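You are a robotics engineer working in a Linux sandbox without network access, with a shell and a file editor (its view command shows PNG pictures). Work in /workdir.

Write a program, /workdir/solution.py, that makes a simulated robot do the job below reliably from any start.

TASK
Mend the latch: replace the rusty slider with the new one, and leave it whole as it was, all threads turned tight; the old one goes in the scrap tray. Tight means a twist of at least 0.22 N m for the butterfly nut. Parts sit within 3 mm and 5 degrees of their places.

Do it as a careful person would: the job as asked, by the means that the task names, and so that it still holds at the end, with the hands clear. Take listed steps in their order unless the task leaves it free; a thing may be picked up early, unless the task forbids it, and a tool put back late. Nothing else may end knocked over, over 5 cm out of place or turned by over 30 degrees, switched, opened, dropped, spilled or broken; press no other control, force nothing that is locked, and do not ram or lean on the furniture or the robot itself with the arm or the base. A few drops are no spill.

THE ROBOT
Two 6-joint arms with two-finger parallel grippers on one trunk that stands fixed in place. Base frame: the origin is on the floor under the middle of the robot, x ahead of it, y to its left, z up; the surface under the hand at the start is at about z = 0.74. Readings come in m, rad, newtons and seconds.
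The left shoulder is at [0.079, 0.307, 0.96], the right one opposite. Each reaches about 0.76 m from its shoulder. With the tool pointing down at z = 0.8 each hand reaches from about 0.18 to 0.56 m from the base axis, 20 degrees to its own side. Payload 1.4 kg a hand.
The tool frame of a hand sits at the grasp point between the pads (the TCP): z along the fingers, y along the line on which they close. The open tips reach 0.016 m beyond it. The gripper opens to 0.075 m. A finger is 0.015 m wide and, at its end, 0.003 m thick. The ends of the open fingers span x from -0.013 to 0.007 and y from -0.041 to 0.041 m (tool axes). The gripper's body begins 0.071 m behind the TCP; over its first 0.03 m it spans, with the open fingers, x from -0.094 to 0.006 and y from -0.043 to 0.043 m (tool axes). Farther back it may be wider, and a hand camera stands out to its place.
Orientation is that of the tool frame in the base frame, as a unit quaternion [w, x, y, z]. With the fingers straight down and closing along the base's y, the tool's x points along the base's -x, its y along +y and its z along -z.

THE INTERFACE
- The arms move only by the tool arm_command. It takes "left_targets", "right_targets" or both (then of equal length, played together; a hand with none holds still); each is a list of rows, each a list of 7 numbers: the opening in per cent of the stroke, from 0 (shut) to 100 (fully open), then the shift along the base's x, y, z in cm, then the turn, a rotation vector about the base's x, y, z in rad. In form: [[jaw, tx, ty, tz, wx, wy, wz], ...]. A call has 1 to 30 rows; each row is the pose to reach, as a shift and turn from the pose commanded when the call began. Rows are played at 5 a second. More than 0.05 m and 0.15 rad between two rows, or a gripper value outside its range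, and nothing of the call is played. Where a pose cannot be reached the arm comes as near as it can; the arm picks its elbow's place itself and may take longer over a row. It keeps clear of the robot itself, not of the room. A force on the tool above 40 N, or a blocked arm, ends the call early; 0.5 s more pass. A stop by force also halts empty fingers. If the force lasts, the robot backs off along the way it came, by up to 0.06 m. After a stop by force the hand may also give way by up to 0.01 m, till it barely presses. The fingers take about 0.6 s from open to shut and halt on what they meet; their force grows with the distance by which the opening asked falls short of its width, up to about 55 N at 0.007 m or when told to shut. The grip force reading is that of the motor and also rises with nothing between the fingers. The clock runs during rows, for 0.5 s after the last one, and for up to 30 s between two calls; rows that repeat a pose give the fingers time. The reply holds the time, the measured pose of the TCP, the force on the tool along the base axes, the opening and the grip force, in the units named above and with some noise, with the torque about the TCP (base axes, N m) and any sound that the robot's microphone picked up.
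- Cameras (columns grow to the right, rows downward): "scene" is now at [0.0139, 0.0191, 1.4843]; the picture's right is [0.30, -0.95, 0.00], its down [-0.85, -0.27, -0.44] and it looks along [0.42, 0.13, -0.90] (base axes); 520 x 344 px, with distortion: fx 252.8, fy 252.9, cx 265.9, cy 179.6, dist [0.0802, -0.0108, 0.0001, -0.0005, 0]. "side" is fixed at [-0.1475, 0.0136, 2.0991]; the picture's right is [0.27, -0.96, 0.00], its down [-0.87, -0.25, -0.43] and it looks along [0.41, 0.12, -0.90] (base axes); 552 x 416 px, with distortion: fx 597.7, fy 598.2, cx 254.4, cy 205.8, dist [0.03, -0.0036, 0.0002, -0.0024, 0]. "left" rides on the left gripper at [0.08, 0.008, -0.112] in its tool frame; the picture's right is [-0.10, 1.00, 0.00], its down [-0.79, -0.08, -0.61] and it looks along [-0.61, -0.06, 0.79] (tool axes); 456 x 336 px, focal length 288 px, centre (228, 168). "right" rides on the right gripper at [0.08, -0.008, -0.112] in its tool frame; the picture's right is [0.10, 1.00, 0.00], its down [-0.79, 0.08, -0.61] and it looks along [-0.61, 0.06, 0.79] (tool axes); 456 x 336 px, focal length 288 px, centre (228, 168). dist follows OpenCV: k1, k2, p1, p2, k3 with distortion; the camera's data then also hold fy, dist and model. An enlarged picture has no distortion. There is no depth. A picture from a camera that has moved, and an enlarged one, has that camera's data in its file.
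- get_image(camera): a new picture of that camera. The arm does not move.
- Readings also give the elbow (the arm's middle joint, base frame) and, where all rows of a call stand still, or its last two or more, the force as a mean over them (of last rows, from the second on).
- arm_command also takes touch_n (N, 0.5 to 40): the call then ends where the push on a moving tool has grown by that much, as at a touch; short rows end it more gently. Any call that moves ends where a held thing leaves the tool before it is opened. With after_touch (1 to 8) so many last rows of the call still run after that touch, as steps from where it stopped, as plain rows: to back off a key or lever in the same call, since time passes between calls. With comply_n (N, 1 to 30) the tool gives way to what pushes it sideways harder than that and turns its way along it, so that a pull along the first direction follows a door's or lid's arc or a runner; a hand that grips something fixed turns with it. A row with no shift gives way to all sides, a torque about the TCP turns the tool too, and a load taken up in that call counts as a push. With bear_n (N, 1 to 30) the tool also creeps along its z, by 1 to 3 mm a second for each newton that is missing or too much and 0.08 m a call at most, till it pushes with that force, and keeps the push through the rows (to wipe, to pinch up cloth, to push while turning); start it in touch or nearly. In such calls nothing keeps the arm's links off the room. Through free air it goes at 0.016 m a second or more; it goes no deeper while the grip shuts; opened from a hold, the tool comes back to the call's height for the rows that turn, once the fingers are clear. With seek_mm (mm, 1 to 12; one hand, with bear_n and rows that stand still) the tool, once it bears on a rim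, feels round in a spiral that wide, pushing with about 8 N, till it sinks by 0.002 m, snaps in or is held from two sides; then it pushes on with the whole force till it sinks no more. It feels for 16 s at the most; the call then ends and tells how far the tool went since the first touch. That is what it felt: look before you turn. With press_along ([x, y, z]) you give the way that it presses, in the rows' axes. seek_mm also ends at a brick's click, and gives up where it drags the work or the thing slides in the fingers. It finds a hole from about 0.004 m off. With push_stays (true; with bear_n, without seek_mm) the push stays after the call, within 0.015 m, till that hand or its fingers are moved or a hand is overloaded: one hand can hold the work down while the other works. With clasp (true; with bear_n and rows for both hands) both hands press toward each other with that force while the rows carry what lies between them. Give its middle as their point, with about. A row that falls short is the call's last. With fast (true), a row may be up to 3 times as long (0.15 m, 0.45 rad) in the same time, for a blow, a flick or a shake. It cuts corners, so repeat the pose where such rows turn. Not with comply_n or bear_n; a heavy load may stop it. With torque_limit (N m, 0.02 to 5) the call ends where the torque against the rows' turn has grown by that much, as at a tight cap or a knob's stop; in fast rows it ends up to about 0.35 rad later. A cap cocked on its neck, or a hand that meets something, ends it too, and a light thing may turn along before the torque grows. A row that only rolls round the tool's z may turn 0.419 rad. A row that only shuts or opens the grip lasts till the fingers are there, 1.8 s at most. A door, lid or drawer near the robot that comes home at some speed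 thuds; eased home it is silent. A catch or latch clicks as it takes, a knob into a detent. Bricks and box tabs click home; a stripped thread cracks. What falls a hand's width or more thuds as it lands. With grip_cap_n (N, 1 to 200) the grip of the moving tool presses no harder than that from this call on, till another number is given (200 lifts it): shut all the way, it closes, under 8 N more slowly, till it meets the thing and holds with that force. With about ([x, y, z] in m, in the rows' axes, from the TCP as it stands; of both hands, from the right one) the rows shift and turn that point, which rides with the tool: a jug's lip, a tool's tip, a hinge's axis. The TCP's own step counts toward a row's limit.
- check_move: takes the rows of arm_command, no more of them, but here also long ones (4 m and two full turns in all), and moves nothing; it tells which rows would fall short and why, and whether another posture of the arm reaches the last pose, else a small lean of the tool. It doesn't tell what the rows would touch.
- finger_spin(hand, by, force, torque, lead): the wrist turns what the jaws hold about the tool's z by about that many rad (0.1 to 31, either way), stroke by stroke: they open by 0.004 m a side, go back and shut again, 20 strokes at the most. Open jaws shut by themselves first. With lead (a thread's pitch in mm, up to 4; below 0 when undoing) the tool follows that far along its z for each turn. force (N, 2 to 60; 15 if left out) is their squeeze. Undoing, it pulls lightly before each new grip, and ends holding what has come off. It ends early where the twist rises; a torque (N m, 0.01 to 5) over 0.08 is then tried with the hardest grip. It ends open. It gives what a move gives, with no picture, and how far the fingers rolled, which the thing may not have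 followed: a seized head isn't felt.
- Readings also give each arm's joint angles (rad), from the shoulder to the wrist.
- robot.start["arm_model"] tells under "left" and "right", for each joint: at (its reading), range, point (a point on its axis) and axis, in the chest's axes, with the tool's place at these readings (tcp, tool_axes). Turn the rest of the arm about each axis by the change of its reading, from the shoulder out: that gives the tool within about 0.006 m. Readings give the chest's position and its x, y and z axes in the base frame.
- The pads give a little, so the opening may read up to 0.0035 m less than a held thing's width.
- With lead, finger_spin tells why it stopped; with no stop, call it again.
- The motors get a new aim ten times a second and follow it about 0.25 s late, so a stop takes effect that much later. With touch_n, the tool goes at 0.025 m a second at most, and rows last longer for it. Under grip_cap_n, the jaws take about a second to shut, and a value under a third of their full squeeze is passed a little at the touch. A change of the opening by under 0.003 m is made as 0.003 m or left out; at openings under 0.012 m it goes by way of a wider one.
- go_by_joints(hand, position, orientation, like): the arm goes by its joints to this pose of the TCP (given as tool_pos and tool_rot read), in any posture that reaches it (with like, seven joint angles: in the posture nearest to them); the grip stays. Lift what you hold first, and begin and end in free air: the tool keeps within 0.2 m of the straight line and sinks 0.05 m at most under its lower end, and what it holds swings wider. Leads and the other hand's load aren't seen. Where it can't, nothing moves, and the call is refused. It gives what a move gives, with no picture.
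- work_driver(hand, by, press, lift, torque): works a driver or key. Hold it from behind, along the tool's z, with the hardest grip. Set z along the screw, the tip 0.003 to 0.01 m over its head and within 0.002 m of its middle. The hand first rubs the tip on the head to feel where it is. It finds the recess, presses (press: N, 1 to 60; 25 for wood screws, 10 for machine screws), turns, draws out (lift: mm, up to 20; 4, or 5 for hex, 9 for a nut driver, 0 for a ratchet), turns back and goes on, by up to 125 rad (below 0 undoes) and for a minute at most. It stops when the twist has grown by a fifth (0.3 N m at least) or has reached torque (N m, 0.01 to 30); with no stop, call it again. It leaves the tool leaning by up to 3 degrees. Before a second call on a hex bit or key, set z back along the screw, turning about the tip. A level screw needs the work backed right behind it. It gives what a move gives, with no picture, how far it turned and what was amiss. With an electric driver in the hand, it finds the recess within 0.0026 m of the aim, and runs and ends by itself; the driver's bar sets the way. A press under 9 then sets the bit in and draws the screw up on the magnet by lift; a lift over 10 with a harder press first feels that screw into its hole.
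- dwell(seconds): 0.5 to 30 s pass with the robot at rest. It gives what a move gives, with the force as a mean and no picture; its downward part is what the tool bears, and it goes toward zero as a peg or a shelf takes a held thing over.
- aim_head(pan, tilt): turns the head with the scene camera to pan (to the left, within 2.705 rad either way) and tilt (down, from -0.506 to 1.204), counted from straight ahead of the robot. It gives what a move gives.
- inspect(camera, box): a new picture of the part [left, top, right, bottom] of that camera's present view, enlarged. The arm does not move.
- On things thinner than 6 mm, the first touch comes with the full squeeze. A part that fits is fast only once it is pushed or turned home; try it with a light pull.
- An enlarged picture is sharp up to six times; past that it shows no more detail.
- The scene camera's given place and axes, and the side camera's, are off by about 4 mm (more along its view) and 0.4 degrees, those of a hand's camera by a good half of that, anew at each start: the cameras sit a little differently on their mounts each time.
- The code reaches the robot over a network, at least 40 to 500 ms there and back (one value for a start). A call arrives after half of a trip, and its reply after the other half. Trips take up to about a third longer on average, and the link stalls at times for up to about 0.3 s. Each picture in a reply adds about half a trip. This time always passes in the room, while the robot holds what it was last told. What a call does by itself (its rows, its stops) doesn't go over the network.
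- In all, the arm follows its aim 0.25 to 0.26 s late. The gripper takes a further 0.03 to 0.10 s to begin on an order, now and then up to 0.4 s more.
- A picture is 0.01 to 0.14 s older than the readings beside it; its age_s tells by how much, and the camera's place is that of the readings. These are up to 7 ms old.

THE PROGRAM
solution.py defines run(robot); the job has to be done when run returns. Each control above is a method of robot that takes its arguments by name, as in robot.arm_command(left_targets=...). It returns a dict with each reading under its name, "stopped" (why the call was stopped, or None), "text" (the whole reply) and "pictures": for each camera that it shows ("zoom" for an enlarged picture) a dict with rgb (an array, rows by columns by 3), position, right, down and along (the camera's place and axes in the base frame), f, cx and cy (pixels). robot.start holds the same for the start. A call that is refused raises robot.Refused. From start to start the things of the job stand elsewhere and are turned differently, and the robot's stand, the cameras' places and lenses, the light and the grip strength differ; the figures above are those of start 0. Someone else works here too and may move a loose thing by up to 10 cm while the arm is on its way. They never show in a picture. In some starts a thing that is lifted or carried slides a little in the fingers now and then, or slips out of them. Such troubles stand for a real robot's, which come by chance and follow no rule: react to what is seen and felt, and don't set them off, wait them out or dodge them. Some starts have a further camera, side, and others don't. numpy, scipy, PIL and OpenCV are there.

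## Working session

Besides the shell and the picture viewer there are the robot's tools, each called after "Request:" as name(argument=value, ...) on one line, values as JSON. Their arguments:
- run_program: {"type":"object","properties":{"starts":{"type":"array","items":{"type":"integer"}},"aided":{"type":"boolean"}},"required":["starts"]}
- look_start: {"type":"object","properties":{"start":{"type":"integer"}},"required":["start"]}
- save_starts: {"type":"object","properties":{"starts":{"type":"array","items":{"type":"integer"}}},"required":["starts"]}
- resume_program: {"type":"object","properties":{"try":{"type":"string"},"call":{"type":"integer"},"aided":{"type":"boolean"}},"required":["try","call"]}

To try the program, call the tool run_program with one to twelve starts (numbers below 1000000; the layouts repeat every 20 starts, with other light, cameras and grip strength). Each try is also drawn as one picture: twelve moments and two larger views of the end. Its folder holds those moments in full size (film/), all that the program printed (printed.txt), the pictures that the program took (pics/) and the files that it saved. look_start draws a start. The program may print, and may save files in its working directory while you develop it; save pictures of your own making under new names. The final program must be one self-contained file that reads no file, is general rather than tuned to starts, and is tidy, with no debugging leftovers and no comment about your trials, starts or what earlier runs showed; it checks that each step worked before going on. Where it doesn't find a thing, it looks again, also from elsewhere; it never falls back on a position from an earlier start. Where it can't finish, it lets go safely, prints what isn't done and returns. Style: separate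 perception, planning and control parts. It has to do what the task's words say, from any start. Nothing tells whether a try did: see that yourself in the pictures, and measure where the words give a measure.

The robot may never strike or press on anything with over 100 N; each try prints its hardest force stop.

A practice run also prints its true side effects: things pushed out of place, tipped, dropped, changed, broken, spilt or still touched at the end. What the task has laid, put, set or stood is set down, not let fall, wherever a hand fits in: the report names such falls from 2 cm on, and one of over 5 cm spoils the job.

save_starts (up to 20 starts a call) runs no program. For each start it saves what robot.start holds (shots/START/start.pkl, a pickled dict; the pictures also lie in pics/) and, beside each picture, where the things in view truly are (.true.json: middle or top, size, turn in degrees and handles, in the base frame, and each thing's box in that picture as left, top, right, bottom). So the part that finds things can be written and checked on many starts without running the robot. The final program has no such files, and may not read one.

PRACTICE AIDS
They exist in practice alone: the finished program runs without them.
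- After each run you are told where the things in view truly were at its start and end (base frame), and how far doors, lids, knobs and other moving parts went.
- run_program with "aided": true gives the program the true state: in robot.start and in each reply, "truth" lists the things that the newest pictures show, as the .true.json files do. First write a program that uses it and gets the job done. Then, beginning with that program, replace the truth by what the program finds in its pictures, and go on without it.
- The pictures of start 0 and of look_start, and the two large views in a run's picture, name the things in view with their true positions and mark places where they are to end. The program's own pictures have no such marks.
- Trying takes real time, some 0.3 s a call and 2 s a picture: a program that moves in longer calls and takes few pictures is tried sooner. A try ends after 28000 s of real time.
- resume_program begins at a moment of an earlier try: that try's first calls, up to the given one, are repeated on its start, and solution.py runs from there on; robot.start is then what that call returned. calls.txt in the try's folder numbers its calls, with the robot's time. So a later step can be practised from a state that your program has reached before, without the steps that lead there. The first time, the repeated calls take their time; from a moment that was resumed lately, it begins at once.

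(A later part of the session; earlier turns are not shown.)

```bash
cd /workdir; cat src/m_chain.py src/n_space.py src/o_plan.py src/r_arm.py
```

```text
# ======================================================================================
# Planning 1: the reach of an arm
# ======================================================================================

# The hand's frame lies between the finger ends: z up the fingers, y along their closing line.
TOOL_TO_HAND = pose((0, 0, 16 * MM), np.diag([-1.0, 1.0, -1.0]))


class Chain:
    """An arm: a swivel, three hinges in one upright plane, and a wrist that rolls and twists.

    Points in that plane are complex numbers: outward + 1j * height."""

    JOINTS = [0, 1, 3, 4, 5, 6]

    def __init__(self, model, chest):
        points = apply(chest, np.array(model["point"])[self.JOINTS])
        axes = unit(np.array(model["axis"])[self.JOINTS] @ chest[:3, :3].T)
        hand = chest @ frame(model["tcp"], model["tool_axes"]) @ TOOL_TO_HAND
        wrist = points[5] + axes[5] * (axes[5] @ (points[4] - points[5]))
        self.base = points[0] * (1, 1, 0)
        self.wrist = apply(inv(hand), wrist)
        out = unit((wrist - self.base) * (1, 1, 0))
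        self.shoulder, elbow, knuckle, wrist = (np.array([*points[1:4], wrist]) - self.base) @ (out + 1j * UP)
        self.upper, self.fore = abs(elbow - self.shoulder), abs(knuckle - elbow)
        self.knuckle = (knuckle - wrist) * np.exp(1j * np.arctan2(out @ hand[:3, 2], hand[2, 2]))
        angles, _, own_axes = self.posture(hand)
        travel = (np.array(model["range"]) - np.array(model["at"])[:, None])[self.JOINTS]
        self.limits = angles[:, None] + np.sort(travel * np.sign((axes * own_axes).sum(1))[:, None])

    def posture(self, T):
        """The six joints' angles, places and axes for one hand pose or an array of them."""
        x, y, z, at = np.moveaxis(T[..., :3, :], -1, 0)
        wrist = T[..., :3, :3] @ self.wrist + at
        out = unit((wrist - self.base) * (1, 1, 0))
        side, plane = np.cross(UP, out), out + 1j * UP
        nod = np.arctan2((out * z).sum(-1), z[..., 2])
        knuckle = ((wrist - self.base) * plane).sum(-1) + self.knuckle * np.exp(-1j * nod)
        span = knuckle - self.shoulder
        bend = np.arccos(np.clip((abs(span) ** 2 - self.upper ** 2 - self.fore ** 2) / (2 * self.upper * self.fore), -1, 1))
        lift = np.angle(span) + np.angle(self.upper + self.fore * np.exp(1j * bend))
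        angles = [np.arctan2(out[..., 1], out[..., 0]), -lift, bend, nod + lift - bend,
                  -np.arcsin((side * z).sum(-1).clip(-1, 1)), np.arctan2((side * x).sum(-1), (side * y).sum(-1))]

        def spatial(flat):
            return (np.conj(flat)[..., None] * plane).real
        hinges = [self.base + spatial(p) for p in
                  (0j, self.shoulder, self.shoulder + self.upper * np.exp(1j * lift), knuckle)]
        axes = [spatial(1j), side, side, side, spatial(np.exp(-1j * nod)), z]
        return np.stack(angles, -1), np.stack([*hinges, wrist, wrist], -2), np.stack(axes, -2)

    def jacobian(self, T):
        _, places, axes = self.posture(T)
        return np.c_[np.cross(axes, T[:3, 3] - places), axes].T

    def room(self, T):
        """How far (rad) the joints stay from their ends and from a straight elbow; below 0: out of reach."""
        angles = self.posture(T)[0]
        to_ends = np.minimum(angles - self.limits[:, 0], self.limits[:, 1] - angles).min(-1)
        return np.minimum(to_ends, (angles[..., 2] - 0.25) / 2)

    def bearing(self, T):
        return np.arctan2(T[1, 3] - self.base[1], T[0, 3] - self.base[0])

    def between(self, A, B, pace, swing=False):
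        """Hand poses from A to B, straight or swinging round the swivel; the wrist never passes its ends."""
        def numbers(T):
            bearing, heading = self.bearing(T), yaw_of(T)
            place = (bearing, norm((T[:3, 3] - self.base)[:2]), T[2, 3]) if swing else T[:3, 3]
            return np.r_[place, bearing + wrap(heading - bearing), rotvec(spin(-heading) @ T)]

        def hand(n):
            place = self.base + (n[1] * np.cos(n[0]), n[1] * np.sin(n[0]), n[2]) if swing else n[:3]
            return shift(*place) @ spin(n[3]) @ pose(turn=n[4:])
        a, b = numbers(A), numbers(B)
        length = norm((b - a)[:3] * (max(a[1], b[1]) if swing else 1, 1, 1))
        count = int(max(length / pace, norm((b - a)[3:]) / min(0.12, 5 * pace))) + 1
        return [hand(n) for n in np.linspace(a, b, count + 1)[1:]]

    @property
    def parked(self):
        """A hand pose beside the robot, out of the other arm's way and of the head's sight."""
        return shift(*self.base) @ spin(np.sign(self.base[1]) * 80 * DEG) @ shift(0.22, 0, TABLE + 0.25)


# ======================================================================================
# Planning 2: keeping clear of things
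# ======================================================================================

def lattice(*levels):
    """Points that fill a stack of rectangles (z, x0, x1, y0, y1 in mm), the closer the lower they lie."""
    levels, points = np.array(levels, float), []
    z = levels[0, 0]
    while z < levels[-1, 0]:
        spacing = 3 + 0.18 * z
        _, x0, x1, y0, y1 = (np.interp(z, levels[:, 0], column) for column in levels.T)
        points += itertools.product(*(np.linspace(a, b, int((b - a) / spacing) + 2) for a, b in ((x0, x1), (y0, y1))), [z])
        z += spacing
    return np.array(points) * MM


class Space:
    """The room that is left between some things, given as (shape, pose)."""

    FINGER = lattice((0, -6.5, 6.5, 0, 3), (26, -7, 29, 0, 8), (51, -7, 50, 0, 19), (68, -7, 64, 0, 22))
    BODY = np.vstack([lattice((68, -7, 94, -48, 48), (100, -7, 94, -62, 62), (130, 9, 79, -35, 35), (160, 9, 79, -35, 35)),
                      lattice((100, -105, -55, -32, 32), (165, -105, -30, -32, 32))])

    def __init__(self, things):
        self.solids = [planes @ inv(T) for shape, T in things for planes in shape.solids]
        corners = [apply(T, c) for shape, T in things for c in shape.corners]
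        self.bounds = np.array([(c.min(0) - 40 * MM, c.max(0) + 40 * MM) for c in corners])

    def clearance(self, points, margins=0.0):
        """The least distance from any point to any thing, less that point's margin; 30 mm at the most."""
        near = ((points > self.bounds[:, :1]) & (points < self.bounds[:, 1:])).all(2)
        margins = np.broadcast_to(margins, len(points))
        return min([30 * MM] + [((planes[:, :3] @ points[some].T + planes[:, 3:]).max(0) - margins[some]).min()
                                for planes, some in zip(self.solids, near) if some.any()])

    def around_hand(self, chain, T, opening):
        """The clearance of fingers, gripper, camera and wrist."""
        finger = self.FINGER + (0, opening / 2, 0)
        points = np.vstack([finger, finger * (1, -1, 1), self.BODY])
        _, places, axes = chain.posture(T)
        wrist = places[4] + np.outer(np.linspace(-60, 60, 5) * MM, axes[4])
        return min(self.clearance(apply(T, points), 0.06 * points[:, 2]), self.clearance(wrist, 42 * MM),
                   apply(T, self.BODY)[:, 2].min() - TABLE - 6 * MM)

    def around_thing(self, name, T):
        points = SHAPES[name].points
        return self.clearance(apply(T, points[::len(points) // 120 + 1]))

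    def route(self, chain, start, end, opening, load=None, hold=None):
        """The clearest way for a hand, as (pose, whether to swing there): up and in, across, and out and down."""
        def clearance(T):
            return min(self.around_hand(chain, T, opening), self.around_thing(load, T @ hold) if load else 1)

        def corner(T, level, radius):
            out = (T[:3, 3] - chain.base) * (1, 1, 0)
            return shift(*(out * min(0, radius / norm(out) - 1) + UP * max(0, TABLE + level - T[2, 3]))) @ T
        ends = [(T[:3, 3], clearance(T) - 1 * MM) for T in (start, end)]
        least_room = min(0.06, chain.room(start), chain.room(end)) - 0.01
        best, best_legs = -16 * MM, None
        for level, radius, swing in sorted(itertools.product((0, 0.1, 0.125, 0.16, 0.21), (0.6, 0.44, 0.38, 0.32, 0.26), (False, True)),
                                           key=lambda way: way[0] - way[1]):
            legs = [(corner(start, level, radius), False), (corner(end, level, radius), swing), (end, False)]
            path = [start]
            for T, swung in legs:
                path += chain.between(path[-1], T, 20 * MM, swung)
            worst = 0 if chain.room(np.array(path)).min() > least_room else best
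            for T in path[::2] + path[1::2]:
                if worst <= best:
                    break
                worst = min(worst, clearance(T) - min(18 * MM, *(gap_there + 0.3 * norm(T[:3, 3] - at) for at, gap_there in ends)))
            if worst > best:
                best, best_legs = worst, legs
            if best >= 0:
                break
        if best_legs is None:
            raise Trouble("there is no clear way for the hand")
        return best_legs


# ======================================================================================
# Planning 3: which hand takes a thing how, and where it is put down on the way
# ======================================================================================

Grip = namedtuple("Grip", "pose width opening cost")  # the hand's pose in the thing's frame
Spot = namedtuple("Spot", "carrier place cost", defaults=[0.0])  # a pose in a carrier, or (None) on the table
HOVER = 48 * MM  # a hand comes and goes this far above its grip


def grips_for(name):
    def family(middle, depth, turns, width, opening, leans=(0, -10, 10, -20, 20, -30, 30, -40), cost=0.0):
        return [Grip(shift(*(middle + UP * abs(lean) / 12) * MM) @ spin(turn * DEG) @ pitch(lean * DEG) @ shift(z=-depth * MM),
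                     width * MM, opening * MM, cost + (lean / 35) ** 2) for turn in turns for lean in leans]
    if name in SLIDERS:
        return family((-102, 0, 23), 10, (90, -90), 6, 26) + family((-7, 0, 7), 6.2, (0, 180), 30, 48, (0, -15, 15, -30), 2.0)
    if name in NUTS:
        return family((0, 0, 17), 7, (90, -90), 38, 55, (0, -10, 10, -20, 20))
    return {"lock": family((0, 0, 46), 7.5, range(0, 360, 15), 24, 40), "pin": family((0, 0, 31), 7.5, range(0, 360, 15), 15, 32),
            "holder": family((0, 0, 30), 10, (0, 180), 60, 75)}[name]


def opening_at(spot, grip):
    return grip.width + 10 * MM if spot.carrier == "tray" else grip.opening


def passage(name, spot):
    """The poses, in the spot's carrier, through which a thing is taken from a spot into free air."""
    poses = [spot.place]
    if name in NUTS:
        return [spot.place @ spin(-angle) for angle in (0, 0.4, 0.8)] + [shift(z=HOVER) @ spot.place @ spin(-0.6)]
    if name in SLIDERS and spot.carrier == "plate":
        poses = [SEATS[name] @ shift(-part * SLIDE) for part in (0, 0.3, 0.6, 0.8, 1)]
    return poses + [shift(z=height) @ poses[-1] for height in (HOVER / 2, HOVER)]


class Planner:
    """Chooses hands, grips and resting places."""

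    CHANGE = 3.0  # the cost of putting a thing down and taking it anew
    SPARE = 6 * MM  # how far from its resting place a thing may come to lie

    def __init__(self, scene, chains):
        self.scene, self.chains = scene, chains

    def poses(self, name, spot):
        return (self.scene.pose(spot.carrier) if spot.carrier else np.eye(4)) @ np.array(passage(name, spot))

    def rests(self, name, xs, ys, yaws):
        """Those of a grid of poses at which a thing finds room on the table."""
        free = self.scene.ground.copy()
        for shape, T in self.scene.others(name, "robot"):
            corners = (apply(T, np.vstack(shape.corners))[:, 1::-1] - (Chart.YS[0], Chart.XS[0])) / Chart.GRAIN
            cv2.fillConvexPoly(free, cv2.convexHull(np.rint(corners).astype(np.int32)), 0)
        x, y, yaw = (a.reshape(-1, 1) for a in np.meshgrid(xs, ys, yaws))
        half_length, half_width = SHAPES[name].points[:, :2].max(0)
        along = np.linspace(-1, 1, 9) * (half_length - 0.6 * half_width)
        margin = Chart.at(Chart.depths(free), x + along * np.cos(yaw), y + along * np.sin(yaw)).min(1) - half_width
        return [Spot(None, pose((x[i, 0], y[i, 0], TABLE), (0, 0, yaw[i, 0])), max(0, 1.6 - margin[i] / (20 * MM)))
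                for i in np.flatnonzero(margin > 11 * MM)]

    def reach_costs(self, poses, ways, spare=0.0):
        """For things' passages (n, m, 4, 4) and each (side, grip): how hard the arm has to stretch."""
        room = np.array([self.chains[side].room(poses @ grip.pose).min(1) for side, grip in ways]).T
        return np.where(room > 0.09 + 6 * spare, (np.maximum(0.32 - room, 0) / 0.14) ** 2, np.inf)

    def clutter_cost(self, name, spot, side, grip, space, spare=0.0):
        """How narrowly hand and thing pass the other things at a spot."""
        poses, chain, opening = self.poses(name, spot), self.chains[side], opening_at(spot, grip)
        if min(space.around_hand(chain, T @ grip.pose, opening) for T in [*poses, shift(z=HOVER) @ poses[0]]) < 0.5 * MM:
            return np.inf
        space = Space(self.scene.others(name, spot.carrier)) if spot.carrier else space
        least = min(min(space.around_hand(chain, T @ grip.pose, opening), space.around_thing(name, T)) for T in poses)
        return np.inf if least < 3 * MM + spare else (max(0, 15 * MM - least) / (8 * MM)) ** 2

    def choose_grip(self, name):
        """The best (side, grip) for working on a thing where it is, and its cost."""
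        spot, space = Spot(*self.scene.places[name]), Space(self.scene.others(name))
        ways = list(itertools.product(self.chains, grips_for(name)))
        costs = self.reach_costs(self.poses(name, spot)[None], ways)[0] + [grip.cost for _, grip in ways]
        for k in np.flatnonzero(costs < np.inf):
            costs[k] += self.clutter_cost(name, spot, *ways[k], space)
        return (*ways[costs.argmin()], costs.min())

    def next_move(self, name, goals, held=None):
        """The first (side, grip, spot) of the cheapest chain of moves that takes a thing to one of the goals.

        held is the (side, grip) of a thing that is in a hand already."""
        ways, space = list(itertools.product(self.chains, grips_for(name))) + [held] * bool(held), Space(self.scene.others(name))
        groups = [goals[:1] if held else [Spot(*self.scene.places[name])], goals]
        if name in SLIDERS:
            groups.append(self.rests(name, np.arange(0.2, 0.62, 0.02), np.arange(-0.36, 0.76, 0.015), np.arange(0, 360, 10) * DEG))
        spots = [spot for group in groups for spot in group]
        costs = np.vstack([self.reach_costs(np.array([self.poses(name, spot) for spot in group]), ways, spare)
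                           for group, spare in zip(groups, (0, 0, self.SPARE)) if group])
        costs += np.add.outer([spot.cost for spot in spots], [grip.cost for _, grip in ways]) / 2
        checked = set()
        if held:
            costs[0, :-1], costs[0, -1], checked = np.inf, 0, {(0, len(ways) - 1)}
        while True:
            chain = self._cheapest(costs, len(goals))
            if not chain:
                raise Trouble(f"no hand can take the {name} where it has to go")
            unchecked = [pair for pair in chain if pair not in checked]
            if not unchecked:
                return (*ways[chain[1][1]], spots[chain[1][0]])
            for i, k in unchecked:
                costs[i, k] += self.clutter_cost(name, spots[i], *ways[k], space, self.SPARE * (i > len(goals)))
            checked.update(unchecked)

    def _cheapest(self, costs, goals):
        """The (spot, way) pairs, taking and putting in turn, from spot 0 to one of the next few spots."""
        to_go = np.full(len(costs), np.inf)
        to_go[1:1 + goals] = 0
        stages = []
        for _ in range(4):
            putting = costs + to_go[:, None]
            taking = costs + putting.min(0)
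            stages.append((taking, putting))
            to_go = np.minimum(to_go, taking.min(1) + self.CHANGE)
        chain, at = [], 0
        while to_go[0] < np.inf and not 1 <= at <= goals:
            taking, putting = stages.pop()
            way = taking[at].argmin()
            chain += [(at, way), (putting[:, way].argmin(), way)]
            at = chain[-1][0]
        return chain

    def goals(self, name, carrier):
        """The spots that a thing may end at in a carrier."""
        if carrier == "tray":
            return [Spot(carrier, shift(0, y * MM, 4 * MM) @ spin((way + turn) * DEG) @ shift(5 * MM), abs(y) / 20 + abs(turn) / 10)
                    for way in (0, 180) for y, turn in ((0, 0), (-14, 0), (14, 0), (0, -8), (0, 8))]
        if name in SLIDERS:
            return [Spot(carrier, SEATS[name])]
        place = HOLES[name] if carrier == "holder" else SEATS[name]
        return [Spot(carrier, place @ spin(turn * DEG), 20.0 * (carrier == "plate" and turn > 0)) for turn in range(0, 360, 15)]

    def holder_goals(self):
        """If the holder, with the pegs in it, would be in the way of the sliders: spots near by where it is not."""
        name, here = "rusty slider", self.scene.pose("holder")
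        finger = Space.FINGER + (0, grips_for(name)[0].opening / 2, 0)
        fingers = apply(grips_for(name)[0].pose, np.vstack([finger * (x, y, 1) for x in (-1, 1) for y in (-1, 1)]))
        swept = np.vstack([apply(T, np.vstack([fingers, SHAPES[name].points])) for T in self.poses(name, Spot("plate", SEATS[name]))])

        def clearance(T):
            return Space([(SHAPES["holder"], T)] + [(SHAPES[peg], T @ HOLES[peg]) for peg in PEGS]).clearance(swept)
        if clearance(here) > 8 * MM:
            return []
        steps = np.arange(-100, 101, 5) * MM
        spots = [spot._replace(cost=spot.cost + norm(gap(here, spot.place)[:3]) / (3 * MM))
                 for spot in self.rests("holder", here[0, 3] + steps, here[1, 3] + steps, [yaw_of(here)])]
        clear = (spot for spot in sorted(spots, key=lambda spot: spot.cost) if clearance(spot.place) > 12 * MM)
        return list(itertools.islice(clear, 20))


# ======================================================================================
# Control 1: one arm
# ======================================================================================

class Arm:
    """Moves a hand to true poses, though its joints are soft, stick, and are read with an error."""

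    STROKE = 75 * MM
    STIFFNESS = np.array([80, 80, 80, 11, 11, 10])
    FAULTS = np.r_[np.array([0.6, 0.8, 1.2, 2.5, 1.5, 1.5]) * DEG, 5 * MM, 5 * MM, 3 * MM, [0.5 * DEG] * 3]
    MOST_TRIM = np.array([6 * MM] * 3 + [1.2 * DEG] * 3)
    WIGGLES = np.array([7, 16, 19, 13, 12, 9]) * 1e-3 * np.array(list(itertools.product((1, -1), repeat=6)))[:32]

    def __init__(self, robot, side):
        self.robot, self.side = robot, side
        start = robot.start
        self.chain = Chain(start["arm_model"][side], frame(start["chest position"], start["chest axes"]))
        self.note(start)
        self.command = self.read
        self.jaw = self.width
        self.faults = np.zeros(12)  # in units of FAULTS: what takes the hand from its reading to where it is seen
        self.trim = np.zeros(6)  # from where the unloaded hand comes to rest to its command
        self.burden = (0.0, np.zeros(3))  # the weight that the hand bears, and its point in the hand's frame
        self.sounds = ""

    def note(self, reply):
        def value(name):
            return np.array(reply[f"{self.side}_{name}"], float)
        turn = Rotation.from_quat(np.roll(value("tool_rot"), -1)).as_matrix()
        self.read = pose(value("tool_pos"), turn) @ TOOL_TO_HAND
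        self.width, self.force, self.torque = float(value("width")), value("ft_force"), value("ft_torque")

    def fault_effects(self, read):
        """How errors of the six joints, and of the scene as a whole, shift and turn the hand."""
        return np.c_[self.chain.jacobian(read), np.eye(6)] * self.FAULTS

    @property
    def pose(self):
        """Where the hand truly is, as far as is known."""
        return nudged(self.read, self.fault_effects(self.read) @ self.faults)

    def correct(self, true_pose):
        for _ in range(2):
            self.faults = self.faults + np.linalg.pinv(self.fault_effects(self.read)) @ gap(self.pose, true_pose)

    def give(self, T, force, point):
        """How far beyond pose T the hand has to aim to push upward with a force at a point of its frame."""
        jacobian = self.chain.jacobian(T)
        return jacobian @ (jacobian.T @ np.r_[UP, np.cross(T[:3, :3] @ point, UP)] * force / self.STIFFNESS)

    def command_for(self, target):
        """The command under which the hand, with its burden, rests at a true pose."""
        aim = target
        for _ in range(3):
            aim = nudged(target, -self.fault_effects(aim) @ self.faults)
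        return nudged(aim, self.trim + self.give(aim, *self.burden))

    def play(self, commands):
        self.sounds = ""
        for last in range(len(commands), 0, -25)[::-1]:
            rows, chunk = [], commands[max(0, last - 25):last]
            for command in chunk:
                step = gap(self.command @ inv(TOOL_TO_HAND), command @ inv(TOOL_TO_HAND))
                rows.append(np.r_[np.clip(100 * self.jaw / self.STROKE, 0, 100), 100 * step[:3], step[3:]].tolist())
            try:
                reply = self.robot.arm_command(**{f"{self.side}_targets": rows})
            except self.robot.Refused as refusal:
                raise Trouble(f"a move of the {self.side} arm was refused: {refusal}") from refusal
            self.note(reply)
            self.command = chunk[-1]
            self.sounds += "".join(line for line in reply["text"].splitlines() if line.startswith("heard"))
            if reply["stopped"] or "out of reach" in reply["text"]:
                self.command = self.read
                raise Trouble(f"the {self.side} arm stopped: {reply['stopped'] or 'out of reach'}")

    def move(self, target, pace=20 * MM):
        """A plain move; it ends some millimetres off."""
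        self.follow([(target, False)], pace)

    def follow(self, legs, pace):
        commands = [self.command]
        for target, swing in legs:
            commands += self.chain.between(commands[-1], self.command_for(target), pace, swing)
            commands += commands[-1:]
        self.play(commands[1:])

    def glide(self, *targets, pace=3 * MM):
        """An exact move: a wiggle, which leaves the finger ends nearly still, frees the joints from their friction."""
        commands = [self.command]
        for target in targets:
            commands += self.chain.between(commands[-1], self.command_for(target), pace)
        wiggles = self.WIGGLES @ self.chain.jacobian(commands[-1]).T
        wiggle = wiggles[np.linalg.norm(wiggles[:, :3], axis=1).argmin()]
        wiggle = wiggle * min(1, 0.027 / norm(wiggle[3:]))
        fading = [*2.7 * 0.86 ** np.arange(15), 0]
        sizes = [1.8] * len(commands[1:]) + fading
        commands = commands[1:] + commands[-1:] * len(fading)
        self.play([nudged(command, wiggle * size * (-1) ** i) for i, (command, size) in enumerate(zip(commands, sizes))])

    def settle(self, target, within, pace=3 * MM):
        """Bring the hand, in free air, to a target, and learn the trim on the way."""
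        for _ in range(3):
            self.glide(target, pace=pace)
            miss = gap(self.pose, target)
            size = norm(miss[:3] * (1, 1, 0.4))
            self.trim = np.clip(self.trim + miss * (0.7 if size > 2.5 * MM else 0.35), -self.MOST_TRIM, self.MOST_TRIM)
            if size < within:
                return
        if size > 4 * MM:
            self.trim = np.zeros(6)
            raise Trouble(f"something is in the {self.side} hand's way")

    def set_jaw(self, width):
        self.jaw = width
        self.play([self.command] * 3)
```

```bash
cd /workdir; cat src/s_hand.py src/t_job.py
```

```text
# ======================================================================================
# Control 2: what a hand can do
# ======================================================================================

class Hand:
    """An arm with its camera and what it holds."""

    FAR, NEAR = 1.6, 0.6  # how doubtful the hand's pose is after a long and after a short move
    TIGHT = 0.5  # N m as read, which leaves room for the joints' friction over the 0.22 N m that are asked

    def __init__(self, robot, side, scene):
        self.arm, self.scene = Arm(robot, side), scene
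        self.camera = HandCamera(robot, side, self.arm.read)
        self.calibrated = self.camera.calibrate(self.arm.width)
        self.load = self.hold = self.grip = None  # the held thing, its pose in the hand's frame, and the grip on it
        self.parked = False

    # ---- looking

    def own_shapes(self):
        hand = self.arm.pose
        return [(gripper_shape(self.arm.width), hand)] + ([(SHAPES[self.load], hand @ self.hold)] if self.load else [])

    def look(self, name, doubt):
        """Correct the hand's pose by a look at a free-lying thing; returns the picture."""
        arm, scene, view = self.arm, self.scene, self.camera.view()
        arm.read = self.camera.reading(view)
        for wide in (doubt, 2 * doubt) if arm.faults.any() else (2.5, 4):
            seen = self.camera.locate(view, arm.pose, scene.group(name), scene.pose(name), wide, self.own_shapes() + scene.others(name))
            if seen is not None:
                arm.correct(seen)
                return view
        raise Trouble(f"the {name} is not where it was")

    def look_at_part(self, name, spread):
        """Where a part sits in its carrier."""
        view = self.look(self.scene.carrier(name), self.NEAR)
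        place = self.scene.measure(name, view, self.arm.pose @ self.camera.mount, spread, self.own_shapes())
        if place is None:
            raise Trouble(f"the {name} is not to be seen in its place")
        return place

    def feel_load(self):
        if self.load and self.arm.width < self.grip.width - 4 * MM:
            name = self.load
            self.unload()
            raise Trouble(f"the {name} has slipped from the fingers")

    def see_load(self):
        self.feel_load()
        hold = self.camera.in_fingers(self.load, self.hold, self.arm.width)
        if hold is None:
            raise Trouble(f"the {self.load} is not to be seen in the fingers")
        self.hold = hold

    # ---- moving

    def travel(self, target):
        arm = self.arm
        legs = Space(self.scene.others()).route(arm.chain, arm.pose, target, max(arm.jaw, arm.width if self.load else 0), self.load, self.hold)
        self.parked = False
        arm.follow(legs, 20 * MM if self.load else 30 * MM)
        self.feel_load()

    def park(self):
        if not self.parked:
            self.travel(self.arm.chain.parked)
            self.parked = True

    @property
    def low(self):
        return self.arm.pose[2, 3] < TABLE + 55 * MM or not (self.load or self.arm.jaw)

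    def rise(self):
        self.arm.move(shift(z=HOVER) @ self.arm.pose, 8 * MM)
        self.feel_load()

    def carrying(self, T, press=0.0, point=(0, 0, 0)):
        """The hand's aim that puts the load at a pose, where it presses down with a force at a point of its own."""
        hand = T @ inv(self.hold)
        return nudged(hand, self.arm.give(hand, -press, apply(self.hold, point)))

    def load_from(self, T):
        """The load's position in the frame T."""
        return (inv(T) @ self.arm.pose @ self.hold)[:3, 3]

    def bear(self):
        """From the next move on, bear the load's weight."""
        weight, point = WEIGHTS[self.load]
        self.arm.burden = (weight, apply(self.hold, point))

    def unload(self):
        self.load, self.arm.burden = None, (0.0, np.zeros(3))

    # ---- taking and leaving

    def grasp(self, name, grip):
        """Shut the fingers on a thing."""
        arm, scene = self.arm, self.scene
        root = scene.root(name)
        arm.jaw, self.grip = grip.opening, grip
        self.travel(shift(z=HOVER) @ scene.pose(name) @ grip.pose)
        self.calibrated = self.calibrated or self.camera.calibrate(arm.width)
        self.look(root, self.FAR)
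        above = SHAPES[name].top - grip.pose[2, 3] + 4 * MM
        arm.settle(shift(z=min(above, 28 * MM)) @ scene.pose(name) @ grip.pose, 2.5 * MM, 8 * MM)
        if name in SLIDERS and root != name:
            scene.put(name, self.look_at_part(name, [5 * MM, 0.5 * MM, 0.3 * MM] + [0.2 * DEG] * 3), root)
        else:
            self.look(root, self.NEAR)
        target = scene.pose(name) @ grip.pose
        arm.glide(target, pace=4 * MM)
        if norm(gap(arm.pose, target)[:2]) > 1.5 * MM:
            arm.glide(shift(*gap(arm.pose, target)[:2] / 2) @ target)
        if norm(gap(arm.pose, target)[:3]) > 6 * MM:
            raise Trouble(f"the fingers do not get round the {name}")
        arm.set_jaw(0)
        if abs(arm.width - grip.width) > 3.5 * MM:
            raise Trouble(f"the fingers have missed the {name}")

    def take(self, name, grip):
        """Grasp a thing; shutting, the fingers bring it to their middle and square it with their faces."""
        self.grasp(name, grip)
        off = inv(self.arm.pose) @ self.scene.pose(name) @ grip.pose
        self.load, self.hold = name, shift(off[0, 3], 0, off[2, 3]) @ pitch(rotvec(off)[1]) @ inv(grip.pose)
        self.scene.take(name)
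        self.bear()

    def let_go(self, opening=None):
        """Ease off, open the fingers and lift them clear."""
        arm = self.arm
        self.unload()
        arm.move(arm.pose, 5 * MM)
        arm.set_jaw(opening or self.grip.opening)
        self.rise()

    def leave(self, spot):
        self.feel_load()
        self.scene.put(self.load, spot.place, spot.carrier)
        self.let_go(opening_at(spot, self.grip))

    def break_off(self):
        """Get into free air after a trouble; a load that sits in rails or in a hole is left there."""
        self.arm.play([self.arm.command])
        if self.load and self.arm.width < self.grip.width - 4 * MM:
            self.unload()
        if not self.load:
            return self.let_go() if self.low else None
        for carrier, places in (("plate", SEATS), ("holder", HOLES)):
            if self.load in places and self.scene.knows(carrier):
                x, y, z = self.load_from(self.scene.pose(carrier) @ places[self.load])
                if self.load in SLIDERS and max(abs(y), abs(z)) < 4 * MM and x > 10 * MM - SLIDE:
                    return self.leave(Spot(carrier, places[self.load] @ shift(x)))
                if self.load in PEGS and np.hypot(x, y) < 4 * MM and z < RIMS[self.load, carrier][0] / 2:
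                    return self.leave(Spot(carrier, places[self.load] @ shift(z=max(z, 0))))
        return self.rise() if self.low else None

    def set_down(self, spot, T):
        """Lower the load onto a spot, at pose T, till it rests there."""
        arm = self.arm
        self.travel(self.carrying(shift(z=HOVER) @ T))
        self.see_load()
        if spot.carrier:
            self.look(spot.carrier, self.FAR)
        arm.settle(self.carrying(shift(z=28 * MM) @ T), 3 * MM, 8 * MM)
        for depth in np.array([6, 13, 20]) * MM:
            arm.glide(self.carrying(shift(z=-depth) @ T), pace=4 * MM)
            self.feel_load()
            height = self.load_from(T)[2]
            if height > 3 * MM - depth:
                break
        if not 3 * MM - depth < height < 12 * MM:
            raise Trouble(f"the {self.load} does not come to rest where it should")
        off = inv(T) @ arm.pose @ self.hold
        self.leave(spot._replace(place=spot.place @ shift(*off[:2, 3]) @ spin(yaw_of(off))))

    # ---- lock and pin

    def draw_peg(self, carrier):
        """Pull the held peg straight out, and see that its carrier stays down."""
        arm, start = self.arm, self.arm.pose
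        for pull in np.array([12, 22, 34, 48]) * MM:
            arm.glide(shift(z=pull) @ start, pace=1.5 * MM)
            self.feel_load()
            if gap(start, arm.pose)[2] > pull / 2:
                break
        else:
            raise Trouble(f"the {self.load} does not come out")
        arm.glide(shift(z=max(pull, RIMS[self.load, carrier][0] + 10 * MM)) @ start, pace=2 * MM)
        self.see_load()
        self.look(carrier, self.NEAR)

    def pass_rim(self, T, rim, press):
        """Rest the peg's foot lightly on a rim and circle outward till it sinks in; tells whether it did."""
        self.feel_load()
        for inner, outer in np.array([(0, 0.1), (0.6, 1.9), (1.9, 3.2)]) * MM:
            spiral = [shift(r * np.cos(r / (0.16 * MM)), r * np.sin(r / (0.16 * MM)), -0.5 * MM) for r in np.arange(inner, outer, 0.1 * MM)]
            pressing = [self.carrying(step @ shift(z=rim) @ T, press) for step in (*spiral, shift(z=-0.5 * MM), shift(z=-5 * MM))]
            self.arm.glide(*([] if inner else [self.carrying(shift(z=rim) @ T)]), *pressing, pace=2 * MM)
            if self.load_from(T)[2] < rim - 3.5 * MM:
                return True
        return False

    def insert_peg(self, spot, T):
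        """Lead the held peg down its hole; where it stays on a rim, lift it, look again and try anew."""
        arm = self.arm
        self.travel(self.carrying(shift(z=HOVER) @ T))
        self.look(spot.carrier, self.FAR)
        for inner, rim in enumerate(RIMS[self.load, spot.carrier]):
            for attempt in range(4):
                if attempt or not inner:
                    arm.settle(self.carrying(shift(z=rim + 5 * MM) @ T), 2 * MM, 6 * MM)
                    self.see_load()
                    self.look(spot.carrier, self.NEAR)
                    arm.settle(self.carrying(shift(z=rim + 3.5 * MM) @ T), 1 * MM)
                if self.pass_rim(T, rim, 2.5 + attempt if inner else 1.2):
                    break
            else:
                raise Trouble(f"the {self.load} does not find its hole")
        for press in (1, 3, 5):
            arm.glide(self.carrying(T), self.carrying(T, press), pace=2 * MM)
            if self.load_from(T)[2] < 6 * MM:
                return
        raise Trouble(f"the {self.load} sticks in its hole")

    def push_home(self, T):
        """Press the held peg till it snaps in, and try it with a light pull."""
        arm = self.arm
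        home = shift(z=-self.load_from(T)[2]) @ arm.pose @ self.hold
        for force in (8, 13, 18, 23, 27):
            arm.glide(self.carrying(home, force), pace=4 * MM)
            if "snap" in arm.sounds or force > 25:
                arm.glide(self.carrying(home), pace=6 * MM)
                rest = self.load_from(T)[2]
                arm.glide(self.carrying(home, -2))
                if self.load_from(T)[2] - rest < 2.5 * MM:
                    return
        raise Trouble(f"the {self.load} does not snap in")

    # ---- sliders

    def slide(self, seat, end):
        """Slide the held slider between its rails till it lies end from its seat."""
        arm, here = self.arm, self.load_from(seat)[0]
        for stop in np.linspace(here, end, int(abs(end - here) / (32 * MM)) + 2)[1:]:
            arm.glide(self.carrying(seat @ shift(stop), 4.5, (max(0, -stop - 50 * MM) * 0.8, 0, 0)), pace=4 * MM)
            self.feel_load()
            if abs(self.load_from(seat)[0] - stop) > 14 * MM:
                arm.move(arm.pose, 5 * MM)
                return False
        return True

    def slide_to(self, seat, end, within):
        """Slide to the very point, against the friction that leaves the soft arm behind."""
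        aim = end
        for _ in range(6):
            if not self.slide(seat, aim):
                break
            miss = end - self.load_from(seat)[0]
            if abs(miss) < within:
                return
            aim += 0.8 * miss
        raise Trouble(f"the {self.load} does not slide")

    def draw_slider(self, seat):
        self.slide_to(seat, -SLIDE, 4 * MM)
        self.rise()

    def enter_slider(self, seat):
        """Lay the held slider between the rails and push its tip under the cover, so far that it lies by itself."""
        arm, entry, tip = self.arm, seat @ shift(-SLIDE), np.array([100 * MM, 0, 0])
        self.travel(self.carrying(shift(z=HOVER) @ entry))
        self.see_load()
        self.look("plate", self.FAR)
        for sway in np.array([3, 6, 9]) * MM:
            arm.settle(self.carrying(shift(z=12 * MM) @ entry), 2 * MM, 6 * MM)
            self.see_load()
            self.look("plate", self.NEAR)
            arm.settle(self.carrying(shift(z=8 * MM) @ entry), 1 * MM)
            swaying = [entry] + [entry @ shift(0, side * sway, -2 * MM) for side in (1, -1, 0.5, -0.3, 0)]
            arm.glide(*(self.carrying(T, 1.0, tip) for T in swaying), pace=1.5 * MM)
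            if self.slide(seat, -SLIDE + 30 * MM) and self.slide(seat, -SLIDE + 55 * MM):
                self.leave(Spot("plate", SEATS[self.load] @ shift(self.load_from(seat)[0])))
                return
            self.slide(seat, -SLIDE - 4 * MM)
        raise Trouble(f"the {self.load} does not go under the cover")

    def seat_slider(self, seat):
        """Slide the held slider to its place; the shut fingers tell where it is."""
        if self.load_from(seat)[0] < -10 * MM:
            self.slide_to(seat, -8 * MM, 7 * MM)
        for _ in range(4):
            self.look("plate", self.NEAR)
            if abs(self.load_from(seat)[0]) < 0.7 * MM:
                return self.leave(Spot("plate", SEATS[self.load]))
            self.slide_to(seat, 0, 0.5 * MM)
        raise Trouble(f"the {self.load} does not come to its place")

    # ---- nuts

    def turn_nut(self, nut, grip):
        """One clockwise stroke on a nut; tells whether it ended tight."""
        arm = self.arm
        self.grasp(nut, grip)
        start, axis = arm.pose, shift(*self.scene.pose(nut)[:3, 3])
        for angle in np.arange(0.08, 0.9, 0.06):
            arm.move(axis @ spin(-angle) @ inv(axis) @ start, 3 * MM)
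            twist = arm.torque[2]
            if twist > self.TIGHT:
                break
        self.scene.put(nut, self.scene.places[nut][1] @ spin(gap(start, arm.pose)[5]), "plate")
        self.let_go()
        return twist > self.TIGHT


# ======================================================================================
# Control 3: the job
# ======================================================================================

class Job:
    """With lock and pin out, a slider runs free under the cover, so the cover stays on."""

    TRIES = 5

    def __init__(self, robot):
        self.scene = Scene()
        self.lookout = Lookout(robot, self.scene)
        self.hands = {side: Hand(robot, side, self.scene) for side in ("left", "right")}
        self.planner = Planner(self.scene, {side: hand.arm.chain for side, hand in self.hands.items()})
        self.right = set()  # what has been felt or seen to be right

    def open_steps(self):
        """What is still to do, in its order, as (words, method, arguments)."""
        def step(wanted, words, method, *arguments):
            return [(words, method, arguments)] if wanted else []
        right, carrier = self.right, self.scene.carrier
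        swapping = "new slider" not in right
        return (step(swapping and "room" not in right, "making room for the sliders", self.make_room)
                + step(swapping and carrier("lock") != "holder", "taking the lock out", self.put_into, "holder", "lock")
                + step(swapping and carrier("pin") != "holder", "taking the pin out", self.put_into, "holder", "pin")
                + step(carrier("rusty slider") != "tray", "scrapping the rusty slider", self.put_into, "tray", "rusty slider")
                + step(swapping, "fitting the new slider", self.fit_slider)
                + step("pin" not in right, "fitting the pin", self.fit_peg, "pin")
                + step(NUTS[0] not in right, "tightening the first nut", self.tighten, NUTS[0])
                + step(NUTS[1] not in right, "tightening the second nut", self.tighten, NUTS[1])
                + step("lock" not in right, "fitting the lock", self.fit_peg, "lock")
                + step("all" not in right, "the last look", self.check))

    def run(self):
        failures, sure = Counter(), False
        while self.open_steps() and max(failures.values(), default=0) < self.TRIES:
            words = self.open_steps()[0][0]
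            try:
                if not sure:
                    self.survey()
                words, method, arguments = self.open_steps()[0]
                method(*arguments)
                sure = True
            except Trouble as trouble:
                print(f"Trouble in {words}: {trouble}.")
                failures[words] += 1
                sure = False
        self.free_hands()
        undone = [words for words, _, _ in self.open_steps()]
        print(f"Not done: {', '.join(undone)}." if undone else "The latch is mended.")

    def hand(self, side):
        """The hand that is to work next; the other one gets out of its way."""
        for other in self.hands.keys() - {side}:
            self.hands[other].park()
        return self.hands[side]

    def holding(self, name):
        return next((hand for hand in self.hands.values() if hand.load == name), None)

    def free_hands(self):
        for hand in self.hands.values():
            if not hand.parked:
                hand.break_off()
                hand.park()

    def survey(self):
        self.free_hands()
        self.right.discard("room")
        loose = [name for name in ("plate", "tray", *LEAFLETS, "holder", *SLIDERS)
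                 if not self.scene.carrier(name) and not self.holding(name)]
        missing = set(self.lookout.survey(loose)) - set(LEAFLETS)
        missing |= {peg for peg in PEGS if not self.scene.knows(peg) and not self.holding(peg)}
        if missing:
            raise Trouble(f"the {' and the '.join(sorted(missing))} cannot be found")

    def move(self, name, side, grip, spot):
        """Take a thing from where it is to a spot."""
        hand, source = self.hand(side), self.scene.carrier(name)
        if not hand.load:
            hand.take(name, grip)
            if name in PEGS:
                hand.draw_peg(source)
            elif source == "plate":
                hand.draw_slider(self.scene.pose("plate") @ SEATS[name])
            else:
                hand.rise()
        end = self.planner.poses(name, spot)[0]
        if name in PEGS:
            hand.insert_peg(spot, end)
            if spot.carrier == "plate":
                hand.push_home(end)
            hand.leave(spot)
            hand.look_at_part(name, [0.5 * MM, 0.5 * MM, 3 * MM] + [0.3 * DEG] * 3)
        elif spot.carrier == "plate":
            hand.enter_slider(end)
        else:
            hand.set_down(spot, end)

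    def bring(self, name, goals):
        """Take a thing to one of the goals, by way of the table where one grip does not serve."""
        for _ in range(6):
            hand = self.holding(name)
            held = hand and (hand.arm.side, hand.grip._replace(pose=inv(hand.hold)))
            side, grip, spot = self.planner.next_move(name, goals, held)
            self.move(name, side, grip, spot)
            if any(spot is goal for goal in goals):
                return
        raise Trouble(f"the {name} gets no nearer to its place")

    def put_into(self, carrier, name):
        self.bring(name, self.planner.goals(name, carrier))

    def make_room(self):
        goals = self.planner.holder_goals()
        if goals and not any(hand.load for hand in self.hands.values()):
            self.bring("holder", goals)
        self.right.add("room")

    def work_on(self, name):
        side, grip, cost = self.planner.choose_grip(name)
        if cost == np.inf:
            raise Trouble(f"no hand gets at the {name}")
        return self.hand(side), grip

    def fit_slider(self):
        name = "new slider"
        if self.scene.carrier(name) != "plate":
            self.put_into("plate", name)
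        hand, grip = self.work_on(name)
        hand.take(name, grip)
        hand.seat_slider(self.scene.pose("plate") @ SEATS[name])
        self.right.add(name)

    def fit_peg(self, name):
        self.put_into("plate", name)
        self.right.add(name)

    def tighten(self, nut):
        for _ in range(12):
            hand, grip = self.work_on(nut)
            if hand.turn_nut(nut, grip):
                return self.right.add(nut)
        raise Trouble(f"the {nut} does not get tight")

    def check(self):
        self.survey()
        self.right.add("all")


def run(robot):
    Job(robot).run()
```

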